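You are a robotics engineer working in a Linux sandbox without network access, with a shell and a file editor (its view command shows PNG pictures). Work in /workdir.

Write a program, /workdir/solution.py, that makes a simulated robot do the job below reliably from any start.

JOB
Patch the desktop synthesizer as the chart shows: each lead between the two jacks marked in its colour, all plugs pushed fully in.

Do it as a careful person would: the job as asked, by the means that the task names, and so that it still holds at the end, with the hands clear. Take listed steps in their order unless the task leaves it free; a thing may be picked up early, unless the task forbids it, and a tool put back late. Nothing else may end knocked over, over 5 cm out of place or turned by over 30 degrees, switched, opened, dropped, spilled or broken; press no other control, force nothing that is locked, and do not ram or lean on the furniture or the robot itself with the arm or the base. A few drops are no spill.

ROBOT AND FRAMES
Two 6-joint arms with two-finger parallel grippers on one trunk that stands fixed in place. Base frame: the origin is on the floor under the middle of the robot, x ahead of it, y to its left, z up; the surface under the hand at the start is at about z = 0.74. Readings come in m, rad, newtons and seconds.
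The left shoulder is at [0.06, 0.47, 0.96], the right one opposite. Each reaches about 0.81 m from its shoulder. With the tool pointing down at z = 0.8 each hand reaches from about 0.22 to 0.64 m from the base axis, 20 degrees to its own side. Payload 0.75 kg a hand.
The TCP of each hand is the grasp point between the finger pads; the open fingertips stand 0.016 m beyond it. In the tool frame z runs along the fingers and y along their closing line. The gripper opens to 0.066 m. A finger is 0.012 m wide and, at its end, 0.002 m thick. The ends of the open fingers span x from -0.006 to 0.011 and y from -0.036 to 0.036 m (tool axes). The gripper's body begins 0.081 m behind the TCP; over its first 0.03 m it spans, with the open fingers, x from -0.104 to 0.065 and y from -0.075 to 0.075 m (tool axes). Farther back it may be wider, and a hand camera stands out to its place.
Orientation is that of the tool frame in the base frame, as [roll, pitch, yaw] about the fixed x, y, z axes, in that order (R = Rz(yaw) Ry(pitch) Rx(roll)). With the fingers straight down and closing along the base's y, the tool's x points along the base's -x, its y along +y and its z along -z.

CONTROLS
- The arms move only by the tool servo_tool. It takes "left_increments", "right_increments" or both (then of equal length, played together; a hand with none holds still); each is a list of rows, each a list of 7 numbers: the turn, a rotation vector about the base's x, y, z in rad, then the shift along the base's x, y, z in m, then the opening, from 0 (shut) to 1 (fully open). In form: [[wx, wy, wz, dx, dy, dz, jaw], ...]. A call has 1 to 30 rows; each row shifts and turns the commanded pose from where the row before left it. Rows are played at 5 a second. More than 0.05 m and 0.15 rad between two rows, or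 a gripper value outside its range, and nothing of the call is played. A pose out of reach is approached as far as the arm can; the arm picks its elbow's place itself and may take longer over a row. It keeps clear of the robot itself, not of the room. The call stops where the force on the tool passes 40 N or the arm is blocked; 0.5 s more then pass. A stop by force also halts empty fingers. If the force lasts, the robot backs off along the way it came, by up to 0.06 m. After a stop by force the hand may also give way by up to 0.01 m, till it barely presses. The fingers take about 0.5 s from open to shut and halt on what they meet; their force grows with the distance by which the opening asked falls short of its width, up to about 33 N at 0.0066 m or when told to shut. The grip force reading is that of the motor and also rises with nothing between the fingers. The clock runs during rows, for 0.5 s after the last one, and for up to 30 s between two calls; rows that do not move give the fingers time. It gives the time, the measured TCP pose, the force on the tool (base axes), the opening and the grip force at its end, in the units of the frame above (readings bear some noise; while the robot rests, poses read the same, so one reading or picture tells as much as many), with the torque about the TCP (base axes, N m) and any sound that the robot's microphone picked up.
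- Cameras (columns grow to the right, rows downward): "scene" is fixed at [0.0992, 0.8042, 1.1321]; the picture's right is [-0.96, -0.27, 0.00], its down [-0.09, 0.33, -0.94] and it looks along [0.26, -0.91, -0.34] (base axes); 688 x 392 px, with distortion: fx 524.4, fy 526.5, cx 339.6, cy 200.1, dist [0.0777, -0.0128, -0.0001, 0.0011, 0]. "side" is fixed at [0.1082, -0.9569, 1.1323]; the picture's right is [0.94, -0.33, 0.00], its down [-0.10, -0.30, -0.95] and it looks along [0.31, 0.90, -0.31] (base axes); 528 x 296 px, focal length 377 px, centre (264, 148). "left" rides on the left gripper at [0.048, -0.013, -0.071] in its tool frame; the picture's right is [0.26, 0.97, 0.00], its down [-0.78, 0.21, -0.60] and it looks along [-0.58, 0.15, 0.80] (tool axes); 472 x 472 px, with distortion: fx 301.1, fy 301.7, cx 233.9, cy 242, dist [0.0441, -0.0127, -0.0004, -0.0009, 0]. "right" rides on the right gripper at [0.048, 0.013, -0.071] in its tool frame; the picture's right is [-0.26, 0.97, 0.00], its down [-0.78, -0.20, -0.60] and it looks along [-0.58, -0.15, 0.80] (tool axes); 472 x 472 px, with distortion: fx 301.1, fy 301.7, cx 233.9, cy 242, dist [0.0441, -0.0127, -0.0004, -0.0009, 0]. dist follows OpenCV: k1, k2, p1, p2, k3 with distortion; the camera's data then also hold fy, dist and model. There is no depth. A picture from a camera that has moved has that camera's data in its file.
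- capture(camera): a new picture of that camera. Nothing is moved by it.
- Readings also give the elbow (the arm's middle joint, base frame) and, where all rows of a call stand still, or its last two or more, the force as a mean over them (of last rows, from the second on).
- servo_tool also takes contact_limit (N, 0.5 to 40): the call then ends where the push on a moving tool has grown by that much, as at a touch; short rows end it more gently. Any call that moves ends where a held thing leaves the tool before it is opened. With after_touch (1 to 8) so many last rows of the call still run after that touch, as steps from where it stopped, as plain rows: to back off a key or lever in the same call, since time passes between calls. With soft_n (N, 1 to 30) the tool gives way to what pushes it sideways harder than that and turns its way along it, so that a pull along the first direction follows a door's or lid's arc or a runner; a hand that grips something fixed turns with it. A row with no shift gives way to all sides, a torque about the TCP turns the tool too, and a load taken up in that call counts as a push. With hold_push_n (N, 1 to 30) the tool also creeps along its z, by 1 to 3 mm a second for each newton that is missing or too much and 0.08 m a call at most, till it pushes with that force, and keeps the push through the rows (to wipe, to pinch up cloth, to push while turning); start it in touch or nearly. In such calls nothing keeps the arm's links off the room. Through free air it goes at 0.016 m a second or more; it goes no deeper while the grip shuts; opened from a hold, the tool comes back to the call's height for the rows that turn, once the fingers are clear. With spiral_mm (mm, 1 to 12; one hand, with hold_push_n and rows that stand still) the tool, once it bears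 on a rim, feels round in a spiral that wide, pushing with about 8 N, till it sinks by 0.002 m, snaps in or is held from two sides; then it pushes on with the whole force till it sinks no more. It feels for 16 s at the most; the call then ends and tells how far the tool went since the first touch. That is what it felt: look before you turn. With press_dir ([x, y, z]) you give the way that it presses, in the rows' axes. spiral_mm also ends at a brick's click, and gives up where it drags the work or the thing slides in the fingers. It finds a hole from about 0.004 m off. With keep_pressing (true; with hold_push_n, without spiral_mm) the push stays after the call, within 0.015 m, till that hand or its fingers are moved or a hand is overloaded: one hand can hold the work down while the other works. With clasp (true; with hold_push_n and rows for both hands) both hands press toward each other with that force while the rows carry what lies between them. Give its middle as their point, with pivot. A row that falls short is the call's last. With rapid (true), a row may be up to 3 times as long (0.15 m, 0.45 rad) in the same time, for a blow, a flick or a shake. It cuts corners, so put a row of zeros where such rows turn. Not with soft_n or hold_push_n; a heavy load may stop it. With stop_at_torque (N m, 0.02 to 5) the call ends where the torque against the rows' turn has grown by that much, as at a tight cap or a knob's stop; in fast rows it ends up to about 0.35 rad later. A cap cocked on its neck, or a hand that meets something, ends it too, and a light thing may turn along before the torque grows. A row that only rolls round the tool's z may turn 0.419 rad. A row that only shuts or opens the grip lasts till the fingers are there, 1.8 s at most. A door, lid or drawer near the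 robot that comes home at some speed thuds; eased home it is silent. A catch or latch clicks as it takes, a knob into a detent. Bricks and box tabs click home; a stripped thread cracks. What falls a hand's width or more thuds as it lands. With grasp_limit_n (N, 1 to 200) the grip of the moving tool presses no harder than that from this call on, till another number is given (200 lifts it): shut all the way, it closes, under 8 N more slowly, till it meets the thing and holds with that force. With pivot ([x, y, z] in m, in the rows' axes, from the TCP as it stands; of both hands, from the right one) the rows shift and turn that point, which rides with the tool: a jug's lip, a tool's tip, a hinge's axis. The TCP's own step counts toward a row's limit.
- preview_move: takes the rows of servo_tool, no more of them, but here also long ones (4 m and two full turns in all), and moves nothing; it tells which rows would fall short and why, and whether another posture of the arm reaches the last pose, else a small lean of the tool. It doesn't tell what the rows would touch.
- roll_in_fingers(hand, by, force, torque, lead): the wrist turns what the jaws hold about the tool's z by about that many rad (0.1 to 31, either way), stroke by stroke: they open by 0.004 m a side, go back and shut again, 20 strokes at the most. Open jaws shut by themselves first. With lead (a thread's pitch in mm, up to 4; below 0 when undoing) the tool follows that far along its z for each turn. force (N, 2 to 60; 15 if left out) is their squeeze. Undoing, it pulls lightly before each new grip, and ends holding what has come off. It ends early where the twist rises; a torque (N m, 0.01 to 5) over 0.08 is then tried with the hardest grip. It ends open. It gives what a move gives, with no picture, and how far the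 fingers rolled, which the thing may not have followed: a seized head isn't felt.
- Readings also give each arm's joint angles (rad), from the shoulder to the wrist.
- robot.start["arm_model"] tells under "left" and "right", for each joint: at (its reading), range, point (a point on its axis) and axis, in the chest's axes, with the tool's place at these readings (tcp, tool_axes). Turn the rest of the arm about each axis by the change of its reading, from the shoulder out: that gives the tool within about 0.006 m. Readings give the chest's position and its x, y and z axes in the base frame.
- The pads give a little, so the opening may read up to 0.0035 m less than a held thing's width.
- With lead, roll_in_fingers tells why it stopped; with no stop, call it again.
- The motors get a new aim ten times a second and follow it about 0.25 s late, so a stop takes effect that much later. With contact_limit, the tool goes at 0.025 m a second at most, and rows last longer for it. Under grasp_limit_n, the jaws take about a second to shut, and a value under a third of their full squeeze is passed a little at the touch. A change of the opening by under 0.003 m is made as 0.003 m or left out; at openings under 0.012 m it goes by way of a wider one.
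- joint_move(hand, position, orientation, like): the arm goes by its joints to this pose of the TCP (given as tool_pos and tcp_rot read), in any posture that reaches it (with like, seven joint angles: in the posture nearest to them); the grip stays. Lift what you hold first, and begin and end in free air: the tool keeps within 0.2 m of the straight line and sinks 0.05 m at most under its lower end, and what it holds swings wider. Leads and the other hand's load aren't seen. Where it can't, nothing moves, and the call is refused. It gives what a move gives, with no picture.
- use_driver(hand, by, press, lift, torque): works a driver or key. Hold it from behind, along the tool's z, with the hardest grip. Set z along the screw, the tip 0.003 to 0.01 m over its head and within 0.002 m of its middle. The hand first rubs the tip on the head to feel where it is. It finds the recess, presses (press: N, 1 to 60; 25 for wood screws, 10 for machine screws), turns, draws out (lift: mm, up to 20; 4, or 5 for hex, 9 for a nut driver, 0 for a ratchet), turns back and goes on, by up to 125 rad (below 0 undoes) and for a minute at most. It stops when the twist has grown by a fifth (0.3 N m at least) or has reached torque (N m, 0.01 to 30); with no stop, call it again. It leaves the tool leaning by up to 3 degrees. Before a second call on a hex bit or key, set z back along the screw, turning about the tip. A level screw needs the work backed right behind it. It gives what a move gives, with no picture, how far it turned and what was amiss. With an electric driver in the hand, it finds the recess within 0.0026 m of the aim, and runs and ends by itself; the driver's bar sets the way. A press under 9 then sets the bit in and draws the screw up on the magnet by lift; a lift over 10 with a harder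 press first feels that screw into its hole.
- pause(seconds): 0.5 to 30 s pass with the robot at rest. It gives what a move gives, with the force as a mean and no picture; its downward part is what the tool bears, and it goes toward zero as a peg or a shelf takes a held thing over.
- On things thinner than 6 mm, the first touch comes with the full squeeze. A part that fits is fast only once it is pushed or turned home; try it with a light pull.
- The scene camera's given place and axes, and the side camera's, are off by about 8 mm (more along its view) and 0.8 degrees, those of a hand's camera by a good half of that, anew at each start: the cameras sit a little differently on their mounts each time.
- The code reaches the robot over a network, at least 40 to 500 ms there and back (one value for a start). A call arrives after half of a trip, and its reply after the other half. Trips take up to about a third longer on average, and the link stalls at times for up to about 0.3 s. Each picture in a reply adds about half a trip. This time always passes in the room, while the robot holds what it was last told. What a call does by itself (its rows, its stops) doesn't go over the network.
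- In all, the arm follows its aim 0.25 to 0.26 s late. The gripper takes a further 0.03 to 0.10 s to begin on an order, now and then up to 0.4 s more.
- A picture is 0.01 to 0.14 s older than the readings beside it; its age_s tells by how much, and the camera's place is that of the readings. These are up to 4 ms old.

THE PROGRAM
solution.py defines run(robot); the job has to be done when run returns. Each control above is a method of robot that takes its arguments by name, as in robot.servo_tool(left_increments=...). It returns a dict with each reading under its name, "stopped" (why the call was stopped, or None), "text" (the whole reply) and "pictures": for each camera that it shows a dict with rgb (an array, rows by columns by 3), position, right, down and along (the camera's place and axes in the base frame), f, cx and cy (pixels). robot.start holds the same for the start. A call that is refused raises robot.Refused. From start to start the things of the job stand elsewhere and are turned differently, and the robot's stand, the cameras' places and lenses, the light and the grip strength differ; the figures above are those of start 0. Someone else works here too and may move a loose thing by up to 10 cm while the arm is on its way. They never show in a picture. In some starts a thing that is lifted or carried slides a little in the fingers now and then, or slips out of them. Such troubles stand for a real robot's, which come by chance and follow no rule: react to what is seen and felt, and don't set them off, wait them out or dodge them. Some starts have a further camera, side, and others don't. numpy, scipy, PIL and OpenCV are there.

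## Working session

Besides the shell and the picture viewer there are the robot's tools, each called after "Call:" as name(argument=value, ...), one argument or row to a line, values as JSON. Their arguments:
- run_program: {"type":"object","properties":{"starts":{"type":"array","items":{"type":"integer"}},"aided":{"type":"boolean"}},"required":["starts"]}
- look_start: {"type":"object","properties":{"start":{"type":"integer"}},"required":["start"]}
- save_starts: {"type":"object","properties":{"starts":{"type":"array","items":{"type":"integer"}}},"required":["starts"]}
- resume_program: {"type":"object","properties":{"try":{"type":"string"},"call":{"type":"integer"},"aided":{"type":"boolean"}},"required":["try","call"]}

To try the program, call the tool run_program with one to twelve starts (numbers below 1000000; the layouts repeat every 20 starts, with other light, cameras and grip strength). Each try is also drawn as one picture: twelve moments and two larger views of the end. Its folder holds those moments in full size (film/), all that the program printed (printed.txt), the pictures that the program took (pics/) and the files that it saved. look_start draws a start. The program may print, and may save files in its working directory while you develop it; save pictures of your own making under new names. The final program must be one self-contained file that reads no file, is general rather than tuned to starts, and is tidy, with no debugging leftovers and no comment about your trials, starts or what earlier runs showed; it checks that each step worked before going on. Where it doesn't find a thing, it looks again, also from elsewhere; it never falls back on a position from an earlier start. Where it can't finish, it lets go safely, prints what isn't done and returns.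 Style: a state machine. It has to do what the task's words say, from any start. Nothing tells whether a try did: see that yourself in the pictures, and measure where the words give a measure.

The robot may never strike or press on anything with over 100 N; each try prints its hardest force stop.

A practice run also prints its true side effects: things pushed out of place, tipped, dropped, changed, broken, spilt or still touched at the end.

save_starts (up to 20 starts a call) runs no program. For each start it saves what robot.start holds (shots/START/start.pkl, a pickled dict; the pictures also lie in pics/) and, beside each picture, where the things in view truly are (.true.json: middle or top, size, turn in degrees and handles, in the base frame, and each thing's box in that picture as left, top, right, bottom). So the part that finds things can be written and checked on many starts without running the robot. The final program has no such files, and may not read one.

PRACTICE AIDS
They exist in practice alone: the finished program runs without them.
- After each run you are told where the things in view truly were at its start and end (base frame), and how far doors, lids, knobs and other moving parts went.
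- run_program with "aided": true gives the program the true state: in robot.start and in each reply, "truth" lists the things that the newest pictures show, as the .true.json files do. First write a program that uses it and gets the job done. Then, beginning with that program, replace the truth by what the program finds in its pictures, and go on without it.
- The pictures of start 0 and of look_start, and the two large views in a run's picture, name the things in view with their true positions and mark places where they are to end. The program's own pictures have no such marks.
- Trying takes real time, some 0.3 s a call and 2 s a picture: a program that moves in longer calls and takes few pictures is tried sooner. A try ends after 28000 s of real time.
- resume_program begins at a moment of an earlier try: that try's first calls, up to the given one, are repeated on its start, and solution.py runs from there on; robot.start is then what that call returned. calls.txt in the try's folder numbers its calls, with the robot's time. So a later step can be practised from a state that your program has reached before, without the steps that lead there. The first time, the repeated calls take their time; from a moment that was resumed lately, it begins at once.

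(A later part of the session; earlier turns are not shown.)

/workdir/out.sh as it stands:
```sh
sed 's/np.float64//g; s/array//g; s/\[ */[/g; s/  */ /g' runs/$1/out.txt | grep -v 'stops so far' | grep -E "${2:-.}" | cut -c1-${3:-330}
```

Call:
run_program(
  starts=[60,61,62,63,64,65,66,67,68,69,70,71],
)

```text
start 60: the program ran to its end; ended at 1020 s after 589 calls; force stops 0; side effects: none; picture: runs/028_start60/film.png
truly, at the start (base frame, m): green patch lead middle [0.356, 0.277, 0.751]; green patch plug middle [0.225, 0.292, 0.755], turned -89.0 degrees; green patch plug middle [0.225, 0.257, 0.755], turned -89.0 degrees; red patch lead middle [0.357, 0.207, 0.751]; red patch plug middle [0.226, 0.222, 0.755], turned -89.0 degrees; red patch plug middle [0.227, 0.187, 0.755], turned -89.0 degrees; white patch lead middle [0.358, 0.137, 0.751]; white patch plug middle [0.227, 0.152, 0.755], turned -89.0 degrees; white patch plug middle [0.228, 0.117, 0.755], turned -89.0 degrees; yellow patch lead middle [0.366, -0.283, 0.751]; yellow patch plug middle [0.235, -0.268, 0.755], turned -89.0 degrees; yellow patch plug middle [0.236, -0.303, 0.755], turned -89.0 degrees; orange patch lead middle [0.368, -0.353, 0.751]; orange patch plug middle [0.237, -0.338, 0.755], turned -89.0 degrees; orange patch plug middle [0.237, -0.373, 0.755], turned -89.0 degrees; blue patch lead middle [0.369, -0.423, 0.751]
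truly, at the end (base frame, m): green patch lead middle [0.428, -0.066, 0.802]; green patch plug middle [0.349, -0.047, 0.801], turned -122.0 degrees; green patch plug middle [0.35, -0.099, 0.801], turned -112.0 degrees; red patch lead middle [0.428, 0.014, 0.823]; red patch plug middle [0.347, 0.057, 0.802], turned 178.0 degrees; red patch plug middle [0.348, 0.005, 0.801], turned -117.0 degrees; white patch lead middle [0.365, -0.131, 0.826]; white patch plug middle [0.352, -0.203, 0.801], turned -152.0 degrees; white patch plug middle [0.308, -0.1, 0.801], turned 135.0 degrees; yellow patch lead middle [0.383, -0.034, 0.842]; yellow patch plug middle [0.305, 0.056, 0.801], turned -169.0 degrees; yellow patch plug middle [0.351, -0.151, 0.802], turned -82.0 degrees; orange patch lead middle [0.352, -0.205, 0.833]; orange patch plug middle [0.309, -0.204, 0.801], turned -7.0 degrees; orange patch plug middle [0.309, -0.152, 0.802], turned -141.0 degrees; blue patch lead middle [0.41, -0.014, 0.846]

start 61: the program ran to its end; ended at 1260 s after 664 calls; force stops 0; side effects: none; picture: runs/028_start61/film.png
truly, at the start (base frame, m): green patch lead middle [0.467, 0.326, 0.751]; green patch plug middle [0.336, 0.343, 0.755], turned -89.0 degrees; green patch plug middle [0.336, 0.308, 0.755], turned -90.0 degrees; red patch lead middle [0.468, 0.256, 0.751]; red patch plug middle [0.337, 0.273, 0.755], turned -89.0 degrees; red patch plug middle [0.337, 0.238, 0.755], turned -90.0 degrees; white patch lead middle [0.468, 0.186, 0.751]; white patch plug middle [0.337, 0.203, 0.755], turned -89.0 degrees; white patch plug middle [0.338, 0.168, 0.755], turned -90.0 degrees; yellow patch lead middle [0.472, -0.234, 0.751]; yellow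 patch plug middle [0.341, -0.217, 0.755], turned -89.0 degrees; yellow patch plug middle [0.341, -0.252, 0.755], turned -90.0 degrees; orange patch lead middle [0.473, -0.304, 0.751]; orange patch plug middle [0.342, -0.287, 0.755], turned -89.0 degrees; orange patch plug middle [0.342, -0.322, 0.755], turned -90.0 degrees; blue patch lead middle [0.473, -0.374, 0.751]
truly, at the end (base frame, m): green patch lead middle [0.544, -0.01, 0.844]; green patch plug middle [0.458, 0.003, 0.801], turned -117.0 degrees; green patch plug middle [0.458, -0.05, 0.801], turned -103.0 degrees; red patch lead middle [0.538, 0.067, 0.827]; red patch plug middle [0.457, 0.055, 0.801], turned 150.0 degrees; red patch plug middle [0.457, 0.106, 0.801], turned -96.0 degrees; white patch lead middle [0.513, -0.091, 0.823]; white patch plug middle [0.416, -0.05, 0.801], turned -108.0 degrees; white patch plug middle [0.459, -0.153, 0.801], turned -8.0 degrees; yellow patch lead middle [0.462, -0.026, 0.826]; yellow patch plug middle [0.415, 0.106, 0.801], turned -161.0 degrees; yellow patch plug middle [0.459, -0.101, 0.801], turned -95.0 degrees; orange patch lead middle [0.499, -0.113, 0.849]; orange patch plug middle [0.417, -0.154, 0.801], turned -89.0 degrees; orange patch plug middle [0.417, -0.102, 0.801], turned -26.0 degrees; blue patch lead middle [0.522, 0.039, 0.847]
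Trouble: the right hand can't get a view of [ 0.46 -0.08  0.8 ]
Trouble: the left hand can't get a view of [0.45 0.02 0.8 ]
Trouble: the right hand can't get a view of [ 0.46 -0.08  0.8 ]
Trouble: the right hand can't get a view of [ 0.46 -0.08  0.8 ]
Trouble: the right hand can't get a view of [ 0.46 -0.08  0.8 ]
Trouble: the right hand can't get a view of [ 0.46 -0.08  0.8 ]

start 62: the program ran to its end; ended at 1180 s after 707 calls; force stops 0; side effects: none; picture: runs/028_start62/film.png
truly, at the start (base frame, m): green patch lead middle [0.47, 0.312, 0.751]; green patch plug middle [0.34, 0.331, 0.755], turned -91.0 degrees; green patch plug middle [0.339, 0.296, 0.755], turned -91.0 degrees; red patch lead middle [0.469, 0.242, 0.751]; red patch plug middle [0.339, 0.261, 0.755], turned -91.0 degrees; red patch plug middle [0.338, 0.226, 0.755], turned -91.0 degrees; white patch lead middle [0.469, 0.172, 0.751]; white patch plug middle [0.338, 0.191, 0.755], turned -91.0 degrees; white patch plug middle [0.338, 0.156, 0.755], turned -91.0 degrees; yellow patch lead middle [0.464, -0.248, 0.751]; yellow patch plug middle [0.333, -0.229, 0.755], turned -91.0 degrees; yellow patch plug middle [0.333, -0.264, 0.755], turned -91.0 degrees; orange patch lead middle [0.463, -0.318, 0.751]; orange patch plug middle [0.332, -0.299, 0.755], turned -91.0 degrees; orange patch plug middle [0.332, -0.334, 0.755], turned -91.0 degrees; blue patch lead middle [0.462, -0.388, 0.751]
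truly, at the end (base frame, m): green patch lead middle [0.54, -0.034, 0.833]; green patch plug middle [0.454, -0.012, 0.801], turned 164.0 degrees; green patch plug middle [0.453, -0.064, 0.801], turned -114.0 degrees; red patch lead middle [0.523, 0.039, 0.813]; red patch plug middle [0.455, 0.04, 0.801], turned 80.0 degrees; red patch plug middle [0.455, 0.092, 0.801], turned -166.0 degrees; white patch lead middle [0.507, -0.111, 0.825]; white patch plug middle [0.412, -0.063, 0.801], turned -109.0 degrees; white patch plug middle [0.452, -0.168, 0.801], turned -8.0 degrees; yellow patch lead middle [0.455, -0.04, 0.827]; yellow patch plug middle [0.413, 0.093, 0.801], turned -137.0 degrees; yellow patch plug middle [0.453, -0.116, 0.801], turned -101.0 degrees; orange patch lead middle [0.492, -0.128, 0.851]; orange patch plug middle [0.41, -0.167, 0.801], turned -84.0 degrees; orange patch plug middle [0.411, -0.115, 0.801], turned -9.0 degrees; blue patch lead middle [0.506, 0.035, 0.832]
Trouble: the right hand can't get a view of [ 0.45 -0.09  0.8 ]
Trouble: the right hand can't get a view of [ 0.45 -0.09  0.8 ]
Trouble: the right hand can't get a view of [ 0.45 -0.09  0.8 ]
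Trouble: the right hand can't get a view of [ 0.45 -0.09  0.8 ]
Trouble: the right hand can't get a view of [ 0.45 -0.09  0.8 ]
Trouble: the right hand can't get a view of [ 0.45 -0.09  0.8 ]

start 63: the program ran to its end; ended at 942 s after 565 calls; force stops 0; side effects: none; picture: runs/028_start63/film.png
truly, at the start (base frame, m): green patch lead middle [0.411, 0.374, 0.751]; green patch plug middle [0.28, 0.391, 0.755], turned -90.0 degrees; green patch plug middle [0.28, 0.356, 0.755], turned -90.0 degrees; red patch lead middle [0.411, 0.304, 0.751]; red patch plug middle [0.28, 0.321, 0.755], turned -90.0 degrees; red patch plug middle [0.28, 0.286, 0.755], turned -90.0 degrees; white patch lead middle [0.411, 0.234, 0.751]; white patch plug middle [0.28, 0.251, 0.755], turned -90.0 degrees; white patch plug middle [0.281, 0.216, 0.755], turned -90.0 degrees; yellow patch lead middle [0.413, -0.186, 0.751]; yellow patch plug middle [0.282, -0.169, 0.755], turned -90.0 degrees; yellow patch plug middle [0.282, -0.204, 0.755], turned -90.0 degrees; orange patch lead middle [0.413, -0.256, 0.751]; orange patch plug middle [0.282, -0.239, 0.755], turned -90.0 degrees; orange patch plug middle [0.282, -0.274, 0.755], turned -90.0 degrees; blue patch lead middle [0.413, -0.326, 0.751]
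truly, at the end (base frame, m): green patch lead middle [0.483, 0.023, 0.836]; green patch plug middle [0.4, -0.001, 0.801], turned -147.0 degrees; green patch plug middle [0.4, 0.051, 0.801], turned -97.0 degrees; red patch lead middle [0.478, 0.107, 0.828]; red patch plug middle [0.4, 0.103, 0.801], turned 152.0 degrees; red patch plug middle [0.4, 0.155, 0.801], turned -104.0 degrees; white patch lead middle [0.379, -0.05, 0.838]; white patch plug middle [0.4, -0.105, 0.801], turned -120.0 degrees; white patch plug middle [0.358, -0.001, 0.801], turned 154.0 degrees; yellow patch lead middle [0.399, 0.028, 0.825]; yellow patch plug middle [0.358, 0.155, 0.801], turned -150.0 degrees; yellow patch plug middle [0.4, -0.053, 0.801], turned -93.0 degrees; orange patch lead middle [0.44, -0.068, 0.856]; orange patch plug middle [0.358, -0.105, 0.801], turned -84.0 degrees; orange patch plug middle [0.358, -0.054, 0.801], turned -20.0 degrees; blue patch lead middle [0.387, -0.015, 0.828]

start 64: the program ran to its end; ended at 1084 s after 649 calls; force stops 0; side effects: none; picture: runs/028_start64/film.png
truly, at the start (base frame, m): green patch lead middle [0.481, 0.327, 0.751]; green patch plug middle [0.35, 0.346, 0.755], turned -91.0 degrees; green patch plug middle [0.35, 0.311, 0.755], turned -91.0 degrees; red patch lead middle [0.48, 0.257, 0.751]; red patch plug middle [0.35, 0.276, 0.755], turned -91.0 degrees; red patch plug middle [0.349, 0.241, 0.755], turned -91.0 degrees; white patch lead middle [0.479, 0.187, 0.751]; white patch plug middle [0.349, 0.206, 0.755], turned -91.0 degrees; white patch plug middle [0.349, 0.171, 0.755], turned -91.0 degrees; yellow patch lead middle [0.475, -0.233, 0.751]; yellow patch plug middle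 [0.344, -0.214, 0.755], turned -91.0 degrees; yellow patch plug middle [0.344, -0.249, 0.755], turned -91.0 degrees; orange patch lead middle [0.474, -0.303, 0.751]; orange patch plug middle [0.344, -0.284, 0.755], turned -91.0 degrees; orange patch plug middle [0.343, -0.319, 0.755], turned -91.0 degrees; blue patch lead middle [0.474, -0.373, 0.751]
truly, at the end (base frame, m): green patch lead middle [0.551, -0.018, 0.845]; green patch plug middle [0.465, 0.003, 0.801], turned 160.0 degrees; green patch plug middle [0.465, -0.049, 0.801], turned -113.0 degrees; red patch lead middle [0.546, 0.068, 0.825]; red patch plug middle [0.466, 0.055, 0.801], turned 146.0 degrees; red patch plug middle [0.466, 0.107, 0.802], turned -102.0 degrees; white patch lead middle [0.515, -0.086, 0.823]; white patch plug middle [0.423, -0.048, 0.801], turned -114.0 degrees; white patch plug middle [0.463, -0.153, 0.801], turned -20.0 degrees; yellow patch lead middle [0.464, -0.027, 0.825]; yellow patch plug middle [0.424, 0.108, 0.801], turned -139.0 degrees; yellow patch plug middle [0.464, -0.101, 0.802], turned -86.0 degrees; orange patch lead middle [0.504, -0.116, 0.852]; orange patch plug middle [0.421, -0.152, 0.801], turned -84.0 degrees; orange patch plug middle [0.422, -0.1, 0.801], turned -21.0 degrees; blue patch lead middle [0.527, 0.047, 0.845]
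Trouble: the right hand can't get a view of [ 0.46 -0.07  0.8 ]
Trouble: the right hand can't get a view of [ 0.46 -0.07  0.8 ]
Trouble: the right hand can't get a view of [ 0.46 -0.07  0.8 ]
Trouble: the right hand can't get a view of [ 0.46 -0.07  0.8 ]
Trouble: the right hand can't get a view of [ 0.46 -0.07  0.8 ]
Trouble: the right hand can't get a view of [ 0.46 -0.07  0.8 ]

start 65: the program ran to its end; ended at 1103 s after 621 calls; force stops 0; side effects: none; picture: runs/028_start65/film.png
truly, at the start (base frame, m): green patch lead middle [0.465, 0.318, 0.751]; green patch plug middle [0.334, 0.335, 0.755], turned -90.0 degrees; green patch plug middle [0.334, 0.3, 0.755], turned -90.0 degrees; red patch lead middle [0.465, 0.248, 0.751]; red patch plug middle [0.334, 0.265, 0.755], turned -90.0 degrees; red patch plug middle [0.335, 0.23, 0.755], turned -90.0 degrees; white patch lead middle [0.466, 0.178, 0.751]; white patch plug middle [0.335, 0.195, 0.755], turned -90.0 degrees; white patch plug middle [0.335, 0.16, 0.755], turned -90.0 degrees; yellow patch lead middle [0.468, -0.242, 0.751]; yellow patch plug middle [0.337, -0.225, 0.755], turned -90.0 degrees; yellow patch plug middle [0.337, -0.26, 0.755], turned -90.0 degrees; orange patch lead middle [0.468, -0.312, 0.751]; orange patch plug middle [0.337, -0.295, 0.755], turned -90.0 degrees; orange patch plug middle [0.337, -0.33, 0.755], turned -90.0 degrees; blue patch lead middle [0.468, -0.382, 0.751]
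truly, at the end (base frame, m): green patch lead middle [0.541, -0.026, 0.844]; green patch plug middle [0.453, -0.006, 0.801], turned -117.0 degrees; green patch plug middle [0.454, -0.058, 0.801], turned -104.0 degrees; red patch lead middle [0.531, 0.053, 0.825]; red patch plug middle [0.453, 0.046, 0.801], turned 149.0 degrees; red patch plug middle [0.453, 0.098, 0.801], turned -91.0 degrees; white patch lead middle [0.501, -0.083, 0.873]; white patch plug middle [0.454, -0.161, 0.801], turned 149.0 degrees; white patch plug middle [0.412, -0.058, 0.801], turned -94.0 degrees; yellow patch lead middle [0.453, -0.045, 0.824]; yellow patch plug middle [0.411, 0.098, 0.801], turned 169.0 degrees; yellow patch plug middle [0.454, -0.11, 0.801], turned -81.0 degrees; orange patch lead middle [0.489, -0.123, 0.873]; orange patch plug middle [0.412, -0.162, 0.801], turned -98.0 degrees; orange patch plug middle [0.412, -0.11, 0.801], turned 64.0 degrees; blue patch lead middle [0.516, 0.039, 0.849]

start 66: the program ran to its end; ended at 1391 s after 701 calls; force stops 0; side effects: none; picture: runs/028_start66/film.png
truly, at the start (base frame, m): green patch lead middle [0.471, 0.333, 0.751]; green patch plug middle [0.341, 0.349, 0.755], turned -90.0 degrees; green patch plug middle [0.341, 0.315, 0.755], turned -90.0 degrees; red patch lead middle [0.472, 0.263, 0.751]; red patch plug middle [0.341, 0.279, 0.755], turned -90.0 degrees; red patch plug middle [0.341, 0.244, 0.755], turned -90.0 degrees; white patch lead middle [0.472, 0.193, 0.751]; white patch plug middle [0.341, 0.209, 0.755], turned -90.0 degrees; white patch plug middle [0.342, 0.175, 0.755], turned -90.0 degrees; yellow patch lead middle [0.474, -0.227, 0.751]; yellow patch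 plug middle [0.344, -0.211, 0.755], turned -90.0 degrees; yellow patch plug middle [0.344, -0.245, 0.755], turned -90.0 degrees; orange patch lead middle [0.475, -0.297, 0.751]; orange patch plug middle [0.344, -0.281, 0.755], turned -90.0 degrees; orange patch plug middle [0.344, -0.315, 0.755], turned -90.0 degrees; blue patch lead middle [0.475, -0.368, 0.751]
truly, at the end (base frame, m): green patch lead middle [0.547, -0.011, 0.841]; green patch plug middle [0.46, 0.008, 0.801], turned -121.0 degrees; green patch plug middle [0.46, -0.044, 0.801], turned -102.0 degrees; red patch lead middle [0.539, 0.072, 0.826]; red patch plug middle [0.46, 0.06, 0.801], turned 154.0 degrees; red patch plug middle [0.459, 0.112, 0.801], turned -104.0 degrees; white patch lead middle [0.514, -0.085, 0.824]; white patch plug middle [0.418, -0.044, 0.801], turned -118.0 degrees; white patch plug middle [0.46, -0.148, 0.801], turned -3.0 degrees; yellow patch lead middle [0.449, -0.024, 0.821]; yellow patch plug middle [0.417, 0.112, 0.802], turned -164.0 degrees; yellow patch plug middle [0.46, -0.096, 0.801], turned -97.0 degrees; orange patch lead middle [0.501, -0.111, 0.853]; orange patch plug middle [0.418, -0.148, 0.801], turned -85.0 degrees; orange patch plug middle [0.418, -0.096, 0.801], turned -20.0 degrees; blue patch lead middle [0.522, 0.052, 0.845]
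Trouble: the right hand can't get a view of [ 0.46 -0.07  0.8 ]
Trouble: the right hand can't get a view of [ 0.46 -0.07  0.8 ]
Trouble: the right hand can't get a view of [ 0.46 -0.07  0.8 ]
Trouble: the right hand can't get a view of [ 0.46 -0.07  0.8 ]
Trouble: the right hand can't get a view of [ 0.46 -0.07  0.8 ]
Trouble: the right hand can't get a view of [ 0.46 -0.07  0.8 ]

start 67: the program ran to its end; ended at 944 s after 575 calls; force stops 0; side effects: none; picture: runs/028_start67/film.png
truly, at the start (base frame, m): green patch lead middle [0.421, 0.373, 0.751]; green patch plug middle [0.29, 0.388, 0.755], turned -89.0 degrees; green patch plug middle [0.29, 0.354, 0.755], turned -89.0 degrees; red patch lead middle [0.422, 0.303, 0.751]; red patch plug middle [0.291, 0.318, 0.755], turned -89.0 degrees; red patch plug middle [0.291, 0.283, 0.755], turned -89.0 degrees; white patch lead middle [0.423, 0.233, 0.751]; white patch plug middle [0.292, 0.248, 0.755], turned -89.0 degrees; white patch plug middle [0.292, 0.214, 0.755], turned -89.0 degrees; yellow patch lead middle [0.429, -0.187, 0.751]; yellow patch plug middle [0.298, -0.171, 0.755], turned -89.0 degrees; yellow patch plug middle [0.299, -0.206, 0.755], turned -89.0 degrees; orange patch lead middle [0.43, -0.257, 0.751]; orange patch plug middle [0.299, -0.241, 0.755], turned -89.0 degrees; orange patch plug middle [0.3, -0.276, 0.755], turned -89.0 degrees; blue patch lead middle [0.431, -0.327, 0.751]
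truly, at the end (base frame, m): green patch lead middle [0.498, 0.019, 0.846]; green patch plug middle [0.414, -0.003, 0.801], turned -145.0 degrees; green patch plug middle [0.413, 0.048, 0.801], turned -100.0 degrees; red patch lead middle [0.493, 0.116, 0.826]; red patch plug middle [0.413, 0.1, 0.801], turned 158.0 degrees; red patch plug middle [0.412, 0.152, 0.801], turned -89.0 degrees; white patch lead middle [0.389, -0.044, 0.839]; white patch plug middle [0.416, -0.108, 0.801], turned -113.0 degrees; white patch plug middle [0.372, -0.004, 0.801], turned 159.0 degrees; yellow patch lead middle [0.414, 0.023, 0.821]; yellow patch plug middle [0.37, 0.152, 0.801], turned -135.0 degrees; yellow patch plug middle [0.415, -0.056, 0.801], turned -81.0 degrees; orange patch lead middle [0.45, -0.056, 0.855]; orange patch plug middle [0.374, -0.108, 0.801], turned -93.0 degrees; orange patch plug middle [0.373, -0.056, 0.801], turned 55.0 degrees; blue patch lead middle [0.474, 0.093, 0.846]

start 68: the program ran to its end; ended at 1080 s after 667 calls; force stops 1, the hardest at 40 N; side effects: none; picture: runs/028_start68/film.png
truly, at the start (base frame, m): green patch lead middle [0.459, 0.32, 0.751]; green patch plug middle [0.328, 0.338, 0.755], turned -90.0 degrees; green patch plug middle [0.328, 0.303, 0.755], turned -90.0 degrees; red patch lead middle [0.458, 0.25, 0.751]; red patch plug middle [0.328, 0.268, 0.755], turned -90.0 degrees; red patch plug middle [0.328, 0.233, 0.755], turned -90.0 degrees; white patch lead middle [0.458, 0.18, 0.751]; white patch plug middle [0.327, 0.198, 0.755], turned -90.0 degrees; white patch plug middle [0.327, 0.163, 0.755], turned -90.0 degrees; yellow patch lead middle [0.456, -0.24, 0.751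]; yellow patch plug middle [0.325, -0.222, 0.755], turned -90.0 degrees; yellow patch plug middle [0.325, -0.257, 0.755], turned -90.0 degrees; orange patch lead middle [0.455, -0.31, 0.751]; orange patch plug middle [0.324, -0.292, 0.755], turned -90.0 degrees; orange patch plug middle [0.324, -0.327, 0.755], turned -90.0 degrees; blue patch lead middle [0.455, -0.38, 0.751]
truly, at the end (base frame, m): green patch lead middle [0.533, -0.027, 0.84]; green patch plug middle [0.444, -0.004, 0.801], turned -103.0 degrees; green patch plug middle [0.444, -0.056, 0.801], turned -112.0 degrees; red patch lead middle [0.524, 0.061, 0.824]; red patch plug middle [0.445, 0.048, 0.801], turned 151.0 degrees; red patch plug middle [0.445, 0.1, 0.801], turned -94.0 degrees; white patch lead middle [0.498, -0.093, 0.824]; white patch plug middle [0.402, -0.056, 0.801], turned -116.0 degrees; white patch plug middle [0.444, -0.16, 0.801], turned -9.0 degrees; yellow patch lead middle [0.426, -0.033, 0.818]; yellow patch plug middle [0.403, 0.1, 0.801], turned 160.0 degrees; yellow patch plug middle [0.444, -0.108, 0.801], turned -89.0 degrees; orange patch lead middle [0.444, -0.142, 0.841]; orange patch plug middle [0.402, -0.108, 0.801], turned -114.0 degrees; orange patch plug middle [0.402, -0.16, 0.801], turned -87.0 degrees; blue patch lead middle [0.507, 0.04, 0.845]
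Trouble: the right hand was held back: stopped in row 1 (right hand): the force on the tool passed its limit at 40 N (the readings are from after the stop); the commanded pose is now the measured one
Trouble: the right hand can't get a view of [ 0.45 -0.08  0.8 ]
Trouble: the right hand can't get a view of [ 0.45 -0.08  0.8 ]
Trouble: the right hand can't get a view of [ 0.45 -0.08  0.8 ]
Trouble: the right hand can't get a view of [ 0.45 -0.08  0.8 ]
Trouble: the right hand can't get a view of [ 0.45 -0.08  0.8 ]
Trouble: the right hand can't get a view of [ 0.45 -0.08  0.8 ]

start 69: the program ran to its end; ended at 1454 s after 702 calls; force stops 0; side effects: none; picture: runs/028_start69/film.png
truly, at the start (base frame, m): green patch lead middle [0.458, 0.33, 0.751]; green patch plug middle [0.328, 0.348, 0.755], turned -90.0 degrees; green patch plug middle [0.328, 0.313, 0.755], turned -90.0 degrees; red patch lead middle [0.458, 0.26, 0.751]; red patch plug middle [0.328, 0.278, 0.755], turned -90.0 degrees; red patch plug middle [0.327, 0.243, 0.755], turned -90.0 degrees; white patch lead middle [0.458, 0.19, 0.751]; white patch plug middle [0.327, 0.208, 0.755], turned -90.0 degrees; white patch plug middle [0.327, 0.173, 0.755], turned -90.0 degrees; yellow patch lead middle [0.457, -0.23, 0.751]; yellow patch plug middle [0.326, -0.212, 0.755], turned -90.0 degrees; yellow patch plug middle [0.326, -0.247, 0.755], turned -90.0 degrees; orange patch lead middle [0.456, -0.3, 0.751]; orange patch plug middle [0.326, -0.282, 0.755], turned -90.0 degrees; orange patch plug middle [0.326, -0.317, 0.755], turned -90.0 degrees; blue patch lead middle [0.456, -0.37, 0.751]
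truly, at the end (base frame, m): green patch lead middle [0.528, -0.027, 0.826]; green patch plug middle [0.444, 0.006, 0.801], turned 161.0 degrees; green patch plug middle [0.444, -0.046, 0.801], turned -116.0 degrees; red patch lead middle [0.52, 0.067, 0.821]; red patch plug middle [0.445, 0.058, 0.801], turned 153.0 degrees; red patch plug middle [0.445, 0.11, 0.801], turned -99.0 degrees; white patch lead middle [0.493, -0.076, 0.825]; white patch plug middle [0.403, -0.046, 0.801], turned -99.0 degrees; white patch plug middle [0.444, -0.15, 0.801], turned -22.0 degrees; yellow patch lead middle [0.43, -0.025, 0.819]; yellow patch plug middle [0.403, 0.11, 0.801], turned -179.0 degrees; yellow patch plug middle [0.444, -0.098, 0.801], turned -82.0 degrees; orange patch lead middle [0.486, -0.114, 0.849]; orange patch plug middle [0.402, -0.15, 0.801], turned -83.0 degrees; orange patch plug middle [0.403, -0.098, 0.801], turned -20.0 degrees; blue patch lead middle [0.507, 0.053, 0.84]
Trouble: the right hand can't get a view of [ 0.45 -0.06  0.8 ]
Trouble: the right hand can't get a view of [ 0.45 -0.06  0.8 ]
Trouble: the right hand can't get a view of [ 0.45 -0.06  0.8 ]
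Trouble: the right hand can't get a view of [ 0.45 -0.06  0.8 ]
Trouble: the right hand can't get a view of [ 0.45 -0.06  0.8 ]
Trouble: the right hand can't get a view of [ 0.45 -0.06  0.8 ]

start 70: the program ran to its end; ended at 1215 s after 720 calls; force stops 0; side effects: none; picture: runs/028_start70/film.png
truly, at the start (base frame, m): green patch lead middle [0.466, 0.275, 0.751]; green patch plug middle [0.335, 0.292, 0.755], turned -90.0 degrees; green patch plug middle [0.335, 0.257, 0.755], turned -90.0 degrees; red patch lead middle [0.466, 0.205, 0.751]; red patch plug middle [0.335, 0.222, 0.755], turned -90.0 degrees; red patch plug middle [0.335, 0.187, 0.755], turned -90.0 degrees; white patch lead middle [0.466, 0.135, 0.751]; white patch plug middle [0.335, 0.152, 0.755], turned -90.0 degrees; white patch plug middle [0.335, 0.117, 0.755], turned -90.0 degrees; yellow patch lead middle [0.466, -0.285, 0.751]; yellow patch plug middle [0.335, -0.268, 0.755], turned -90.0 degrees; yellow patch plug middle [0.335, -0.303, 0.755], turned -90.0 degrees; orange patch lead middle [0.466, -0.355, 0.751]; orange patch plug middle [0.335, -0.338, 0.755], turned -90.0 degrees; orange patch plug middle [0.335, -0.373, 0.755], turned -90.0 degrees; blue patch lead middle [0.466, -0.426, 0.751]
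truly, at the end (base frame, m): green patch lead middle [0.533, -0.077, 0.813]; green patch plug middle [0.453, -0.049, 0.801], turned 153.0 degrees; green patch plug middle [0.453, -0.101, 0.801], turned -127.0 degrees; red patch lead middle [0.534, 0.013, 0.834]; red patch plug middle [0.453, 0.003, 0.801], turned 145.0 degrees; red patch plug middle [0.453, 0.055, 0.801], turned -96.0 degrees; white patch lead middle [0.501, -0.133, 0.825]; white patch plug middle [0.411, -0.101, 0.801], turned -123.0 degrees; white patch plug middle [0.453, -0.205, 0.801], turned -22.0 degrees; yellow patch lead middle [0.433, -0.078, 0.818]; yellow patch plug middle [0.411, 0.055, 0.801], turned 174.0 degrees; yellow patch plug middle [0.453, -0.153, 0.801], turned -99.0 degrees; orange patch lead middle [0.494, -0.167, 0.851]; orange patch plug middle [0.411, -0.205, 0.801], turned -86.0 degrees; orange patch plug middle [0.411, -0.153, 0.801], turned -27.0 degrees; blue patch lead middle [0.515, -0.006, 0.855]
Trouble: the right hand can't get a view of [ 0.46 -0.12  0.8 ]
Trouble: the right hand can't get a view of [ 0.46 -0.12  0.8 ]
Trouble: the right hand can't get a view of [ 0.46 -0.12  0.8 ]
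Trouble: the right hand can't get a view of [ 0.46 -0.12  0.8 ]
Trouble: the right hand can't get a view of [ 0.46 -0.12  0.8 ]
Trouble: the right hand can't get a view of [ 0.46 -0.12  0.8 ]

start 71: the program ran to its end; ended at 1244 s after 641 calls; force stops 0; side effects: none; picture: runs/028_start71/film.png
truly, at the start (base frame, m): green patch lead middle [0.473, 0.219, 0.751]; green patch plug middle [0.342, 0.237, 0.755], turned -90.0 degrees; green patch plug middle [0.342, 0.202, 0.755], turned -90.0 degrees; red patch lead middle [0.472, 0.149, 0.751]; red patch plug middle [0.342, 0.167, 0.755], turned -90.0 degrees; red patch plug middle [0.342, 0.132, 0.755], turned -90.0 degrees; white patch lead middle [0.472, 0.079, 0.751]; white patch plug middle [0.341, 0.097, 0.755], turned -90.0 degrees; white patch plug middle [0.341, 0.062, 0.755], turned -90.0 degrees; yellow patch lead middle [0.469, -0.341, 0.751]; yellow patch plug middle [0.339, -0.323, 0.755], turned -90.0 degrees; yellow patch plug middle [0.338, -0.358, 0.755], turned -90.0 degrees; orange patch lead middle [0.469, -0.411, 0.751]; orange patch plug middle [0.338, -0.393, 0.755], turned -90.0 degrees; orange patch plug middle [0.338, -0.428, 0.755], turned -90.0 degrees; blue patch lead middle [0.468, -0.481, 0.751]
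truly, at the end (base frame, m): green patch lead middle [0.539, -0.133, 0.858]; green patch plug middle [0.458, -0.157, 0.801], turned 117.0 degrees; green patch plug middle [0.458, -0.105, 0.801], turned -165.0 degrees; red patch lead middle [0.542, -0.037, 0.826]; red patch plug middle [0.459, -0.001, 0.801], turned -162.0 degrees; red patch plug middle [0.459, -0.053, 0.801], turned -122.0 degrees; white patch lead middle [0.502, -0.179, 0.868]; white patch plug middle [0.457, -0.261, 0.801], turned 109.0 degrees; white patch plug middle [0.416, -0.157, 0.801], turned -175.0 degrees; yellow patch lead middle [0.491, -0.101, 0.829]; yellow patch plug middle [0.417, -0.001, 0.801], turned 176.0 degrees; yellow patch plug middle [0.458, -0.209, 0.801], turned -96.0 degrees; orange patch lead middle [0.495, -0.223, 0.865]; orange patch plug middle [0.415, -0.26, 0.802], turned -93.0 degrees; orange patch plug middle [0.415, -0.209, 0.801], turned -20.0 degrees; blue patch lead middle [0.522, -0.063, 0.85]
```

```bash
cd /workdir; python3 summ.py 028 | sed "s/<<[0-9]* p[0-9]* the [a-z]* hand can't get a view of[^>]*>>/NOVIEW/g"; sh out.sh 028_start68 . 250 | grep -B12 -A12 "STOP"; grep -h "aligned" runs/028_start6[12]/out.txt | tail -22
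```

```text
028_start60 | gr31#3 l 9N! s-0.4 | gr21#14 ltw0.12 9N! s-0.5 | wh51#25 l 11N! s0.1 | wh32#36 lpin1.85 O 11N! s1.9 | re11#49 l 11N! s-0.1 | re01#60 ltw0.12 9N! s-0.2 | ye41#71 r 9N! s0.2 | ye02#82 rbar-1.57 O O 21N! s0.0 | or52#97 r cwu 11N! s-0.1 | or42#111 rtw-0.12 cwu 11N! s-0.3 | bl30#125 r 9N! s0.9 | bl12#136 rpin1.57 O 10N! s0.1 INSPECT s2.3 s2.1 s0.5 s0.7 s2.5 s0.6 s0.7 s0.5 s2.1 s0.2 s0.1 s0.1 || END 12 t 1019.5 real 2490 

028_start61 | re01#3 l 9N! s-0.1 | re11#14 l 14N! s1.3 | ye41#25 r L L 10N! s-0.4 | ye02#38 rpin1.57 O 9N! s1.4 | bl30#51 r 14N! s-0.5 | bl12#62 rtw-0.12 L 10N! s-0.4 | gr31#74 l 12N! s-0.9 | gr21#85 ltw0.12 10N! s-0.3 | wh32#96 l cwu SWEEP u L 11N! s-0.1 | wh51#109 lpin-1.85 O cwu w u L 8N! s-0.4 | or52#124 r 11N! s-0.4 | or42#135 r L 13N! s0.1 INSPECT NOVIEW INSPECT NOVIEW INSPECT NOVIEW INSPECT NOVIEW INSPECT NOVIEW LET_GO INSPECT NOVIEW || END 12 t 1259.2 real 2842 

028_start62 | re01#3 lpin1.85 O 9N! s-0.0 | re11#16 l 10N! s0.8 | ye41#27 r 10N! s-0.0 | ye02#38 rpin1.57 O 15N! s0.0 | bl30#51 r 15N! s0.3 | bl12#62 rtw-0.24 L 10N! s1.7 | gr31#74 l 10N! s1.1 | gr21#85 lpin1.57 O cwu w u L 9N! s0.5 | wh32#100 l 11N! s-0.2 | wh51#111 lpin1.85 O NOSNAP DRAW_OUT 10N! s0.3 | or52#130 r 24N! s0.4 | or42#141 r 7N! s-0.2 INSPECT NOVIEW INSPECT NOVIEW INSPECT NOVIEW INSPECT NOVIEW INSPECT NOVIEW LET_GO INSPECT NOVIEW || END 12 t 1179.8 real 2753 

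028_start63 | re01#3 l 20N! s1.1 | re11#14 l 8N! s1.0 | ye41#25 r 10N! s-0.0 | ye02#36 rpin1.57 O 10N! s-0.1 | bl30#49 r 11N! s-0.1 | bl12#60 rtw-0.12 11N! s-0.2 | gr21#71 l L L 12N! s-0.4 | gr31#84 ltw0.12 14N! s0.7 | wh51#95 l 12N! s-0.1 | wh32#106 ltw0.24 L 20N! s1.3 | or52#118 r 7N! s-0.3 | or42#129 r cwu SWEEP u SWEEP u L 11N! s-0.8 INSPECT s-0.3 s-0.3 s0.8 s-0.4 s-0.1 s-0.3 s-0.4 s1.5 s0.7 s0.3 s1.3 s0.6 || END 12 t 941.5 real 2767 

028_start64 | re01#3 l 9N! s-0.2 | re11#14 l 11N! s-0.3 | ye41#25 r L 9N! s0.8 | ye02#37 rpin1.57 O 10N! s-0.1 | bl30#50 r 10N! s1.3 | bl12#61 rtw-0.12 10N! s0.3 | gr31#72 l 12N! s0.5 | gr21#83 lpin1.57 O 9N! s0.3 | wh32#96 l 10N! s-0.3 | wh51#107 lpin1.85 O cwu w u L 10N! s0.1 | or52#122 r 10N! s-0.3 | or42#133 r 10N! s-0.3 INSPECT NOVIEW INSPECT NOVIEW INSPECT NOVIEW INSPECT NOVIEW INSPECT NOVIEW LET_GO INSPECT NOVIEW || END 12 t 1083.9 real 2486 

028_start65 | re01#3 l 9N! s0.1 | re11#14 l L 11N! s1.3 | ye41#26 r 10N! s-0.1 | ye02#37 rpin1.85 O L 12N! s0.1 | bl30#51 r 12N! s-0.0 | bl12#62 rtw-0.12 19N! s-0.3 | gr31#73 l L 11N! s0.4 | gr21#85 ltw0.12 10N! s1.3 | wh32#96 lpin1.85 O O cwu SWEEP u L 9N! s1.4 | wh51#113 lpin1.57 O cwu w u L 12N! s-0.3 | or52#128 r 18N! s-0.2 | or42#139 r 11N! s0.8 INSPECT s-0.3 s-0.1 s0.0 s0.0 s-0.1 s-0.1 s1.0 s-0.3 s0.2 s0.2 s0.2 s-0.1 || END 12 t 1102.5 real 2834 

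028_start66 | re01#3 l 11N! s-0.4 | re11#14 l 9N! s-0.5 | ye41#25 r 12N! s0.6 | ye02#36 rpin1.85 O 9N! s-0.2 | bl30#49 r 10N! s0.4 | bl12#60 rtw-0.12 L L 9N! s1.2 | gr31#73 l L L 11N! s1.4 | gr21#86 ltw0.12 10N! s0.0 | wh32#97 l cwu SWEEP u L 11N! s-0.4 | wh51#110 lpin1.85 O cwu w u L 11N! s0.1 | or52#125 r 21N! s0.2 | or42#136 rtw-0.12 L 10N! s0.3 INSPECT NOVIEW INSPECT NOVIEW INSPECT NOVIEW INSPECT NOVIEW INSPECT NOVIEW LET_GO INSPECT NOVIEW || END 12 t 1389.7 real 3099 

028_start67 | re01#3 l L 13N! s-0.1 | re11#15 l 15N! s-0.2 | ye41#26 r L 10N! s-0.2 | ye02#38 rpin1.57 O 9N! s0.0 | bl30#51 r 11N! s-0.1 | bl12#62 rtw-0.12 21N! s-0.2 | gr21#73 l 8N! s-0.3 | gr31#84 ltw0.24 10N! s-0.2 | wh51#95 l L 11N! s-0.3 | wh32#107 ltw0.24 cwu SWEEP u L L 13N! s-0.1 | or52#121 r 9N! s1.3 | or42#132 r 9N! s-0.0 INSPECT s0.4 s2.0 s0.9 s0.2 s0.1 s0.2 s0.0 s1.9 s1.0 s0.3 s0.5 s0.2 || END 12 t 944.2 real 2645 

028_start68 | re01#3 l 10N! s-0.3 | re11#14 l 11N! s-0.1 | ye41#25 r 10N! s-0.1 | ye02#36 rpin1.85 <<144 p44 STOP stopped in row 1 (right hand): the force on the tool passed its limit at 40 N (the readings are from afte>> <<144 p44 the right hand was held back: stopped in row 1 (right hand): the force on the tool passed its l>> F rpin1.85 O 8N! s-0.2 | bl30#55 r 16N! s0.2 | bl12#66 rtw-0.12 9N! s0.4 | gr31#77 l 11N! s-0.1 | gr21#88 ltw0.12 9N! s0.0 | wh32#99 l cwu SWEEP u L 10N! s-0.0 | wh51#112 lpin-1.85 O cwu w u L 15N! s0.4 | or52#127 r 11N! s0.0 | or42#138 rpin1.57 O 10N! s0.3 INSPECT NOVIEW INSPECT NOVIEW INSPECT NOVIEW INSPECT NOVIEW INSPECT NOVIEW LET_GO INSPECT NOVIEW || END 12 t 1080.3 real 2614 

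028_start69 | re01#3 l 16N! s0.0 | re11#14 l 13N! s-0.2 | ye41#25 r 12N! s0.4 | ye02#36 rpin1.85 O 10N! s-0.3 | bl30#49 r 11N! s0.1 | bl12#60 rtw-0.12 13N! s-1.0 | gr31#71 l 10N! s0.7 | gr21#82 lpin1.85 O O L L 12N! s-0.1 | wh32#99 l cwu SWEEP u L 13N! s-0.1 | wh51#112 lpin1.85 O 12N! s0.7 | or52#125 r L 12N! s-0.0 | or42#137 rtw-0.12 L 8N! s-0.6 INSPECT NOVIEW INSPECT NOVIEW INSPECT NOVIEW INSPECT NOVIEW INSPECT NOVIEW LET_GO INSPECT NOVIEW || END 12 t 1452.8 real 3552 

028_start70 | re01#3 l 10N! s-0.4 | re11#14 l 11N! s1.0 | ye41#25 r 16N! s-0.5 | ye02#36 rpin1.57 O 8N! s-0.2 | bl30#49 r 17N! s-0.4 | gr31#60 l 10N! s-0.3 | gr21#71 lpin1.57 O cwu w u L NOSNAP DRAW_OUT 10N! s-0.3 | bl12#92 rtw-0.12 10N! s0.4 | wh32#103 l cwu SWEEP u L 11N! s-0.2 | wh51#116 lpin1.85 O cwu w u L 15N! s1.9 | or52#131 r 11N! s0.0 | or42#142 r 12N! s-0.3 INSPECT NOVIEW INSPECT NOVIEW INSPECT NOVIEW INSPECT NOVIEW INSPECT NOVIEW LET_GO INSPECT NOVIEW || END 12 t 1215.0 real 3004 

028_start71 | re11#3 l 9N! s-0.5 | re01#14 ltw0.12 10N! s-0.5 | ye41#25 r 21N! s-0.4 | ye02#36 rpin1.57 O 14N! s-0.3 | bl30#49 r 8N! s1.0 | bl12#60 rtw-0.12 10N! s-0.4 | gr21#71 lpin1.85 O L 16N! s1.1 | gr31#85 lpin1.57 O cwu w u L 8N! s-0.7 | wh32#100 lpin1.85 O 18N! s1.0 | wh51#113 lpin1.57 O 9N! s-0.5 | or52#126 r 8N! s-0.3 | or42#137 r 15N! s-0.4 INSPECT s0.2 s0.0 s-0.0 s-0.2 s-0.4 s-0.2 s-0.3 s1.6 s-0.2 s0.0 s1.7 s-0.1 || END 12 t 1243.3 real 2844 

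[128 p39] TEXT ['heard: snap']
[129 p39] push 7.7/6(0.7,-0.3) 8.2/8(0.7,-0.5) 9.2/10(1.0,-0.1) 13.3/10(0.7,-0.7)!
[129 p39] #33 release 
[131 p39] #34 check 
[134 p41] standing (4, 1) -0.1 [64 55] 
[135 p41] #36 find yellow (0, 2) left az-0.1 t227
[139 p43] lying [77, 78] [-116. -180. -35.] yaw-176 dip4 moved [0.3 -0.5 1.9] 
[139 p43] #38 pick right at0.021 sw1.85 tw0.0 for left az-0.1
[141 p44] lying [76] [-116. -180. -34.] yaw-173 dip3 moved [0.3 -0.4 0.3] 
[141 p44] lying [75] [-117. -180. -33.] yaw-173 dip3 moved [1.3 0.6 1.3] 
[142 p44] settle [1.1 0.7 0.2]
[143 p44] settle [-0.7 0.1 -0.2]
[144 p44] STOP stopped in row 1 (right hand): the force on the tool passed its limit at 40 N (the readings are from after the stop); the commanded pose is now the measured one
[144 p44] PRINT Trouble: the right hand was held back: stopped in row 1 (right hand): the force on the tool passed its limit at 40 N (the readings are from after the stop); the commanded pose is now the measured one
[144 p44] #39 recover 
[146 p44] #40 find_panel 
[149 p45] aligned 10 [37 37 44]
[149 p45] #42 find yellow (0, 2) left az-0.1 t255
[154 p47] lying [82, 80] [-116. -180. -35.] yaw-172 dip-1 moved [-0.4 -0.6 1.7] 
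[154 p47] #44 pick right at0.021 sw1.85 tw0.0 for left az-0.1
[156 p48] lying [83] [-116. -180. -35.] yaw-173 dip-1 moved [-0.3 -0.3 -0.3] 
[156 p48] lying [78] [-118. -180. -34.] yaw-173 dip-1 moved [1.1 0.6 1. ] 
[157 p48] settle [0.9 1.7 0.2]
[158 p48] settle [-0.2 -0.3 0.1]
[159 p48] shut right 0.0022 [-3.5 -3.8 1.5]
[605 p181]   aligned 1 [34 37 26 46 38 40 29 34 51 47 27 41]
[611 p183]   aligned 1 [30 35 38 45 41 42 30 35 50 48 33 42]
[625 p188]   aligned 1 [34 38 29 46 41 41 30 34 50 49 23 41]
[639 p193]   aligned 1 [34 38 25 48 44 41 29 33 52 42 23 40]
[655 p198]   aligned 1 [35 37 22 47 42 40 26 33 51 40 23 41]
[640 p193]   aligned 1 [32 38 41 54 38 40 33 37 61 45 23 44]
[654 p198]   aligned 1 [33 34 43 54 34 42 31 35 57 54 18 46]
[668 p203]   aligned 1 [33 36 41 56 39 39 30 34 60 49 27 45]
[682 p208]   aligned 1 [33 35 40 55 37 41 32 34 60 48 20 45]
[698 p213]   aligned 1 [31 36 36 52 37 39 35 33 60 55 26 47]
```

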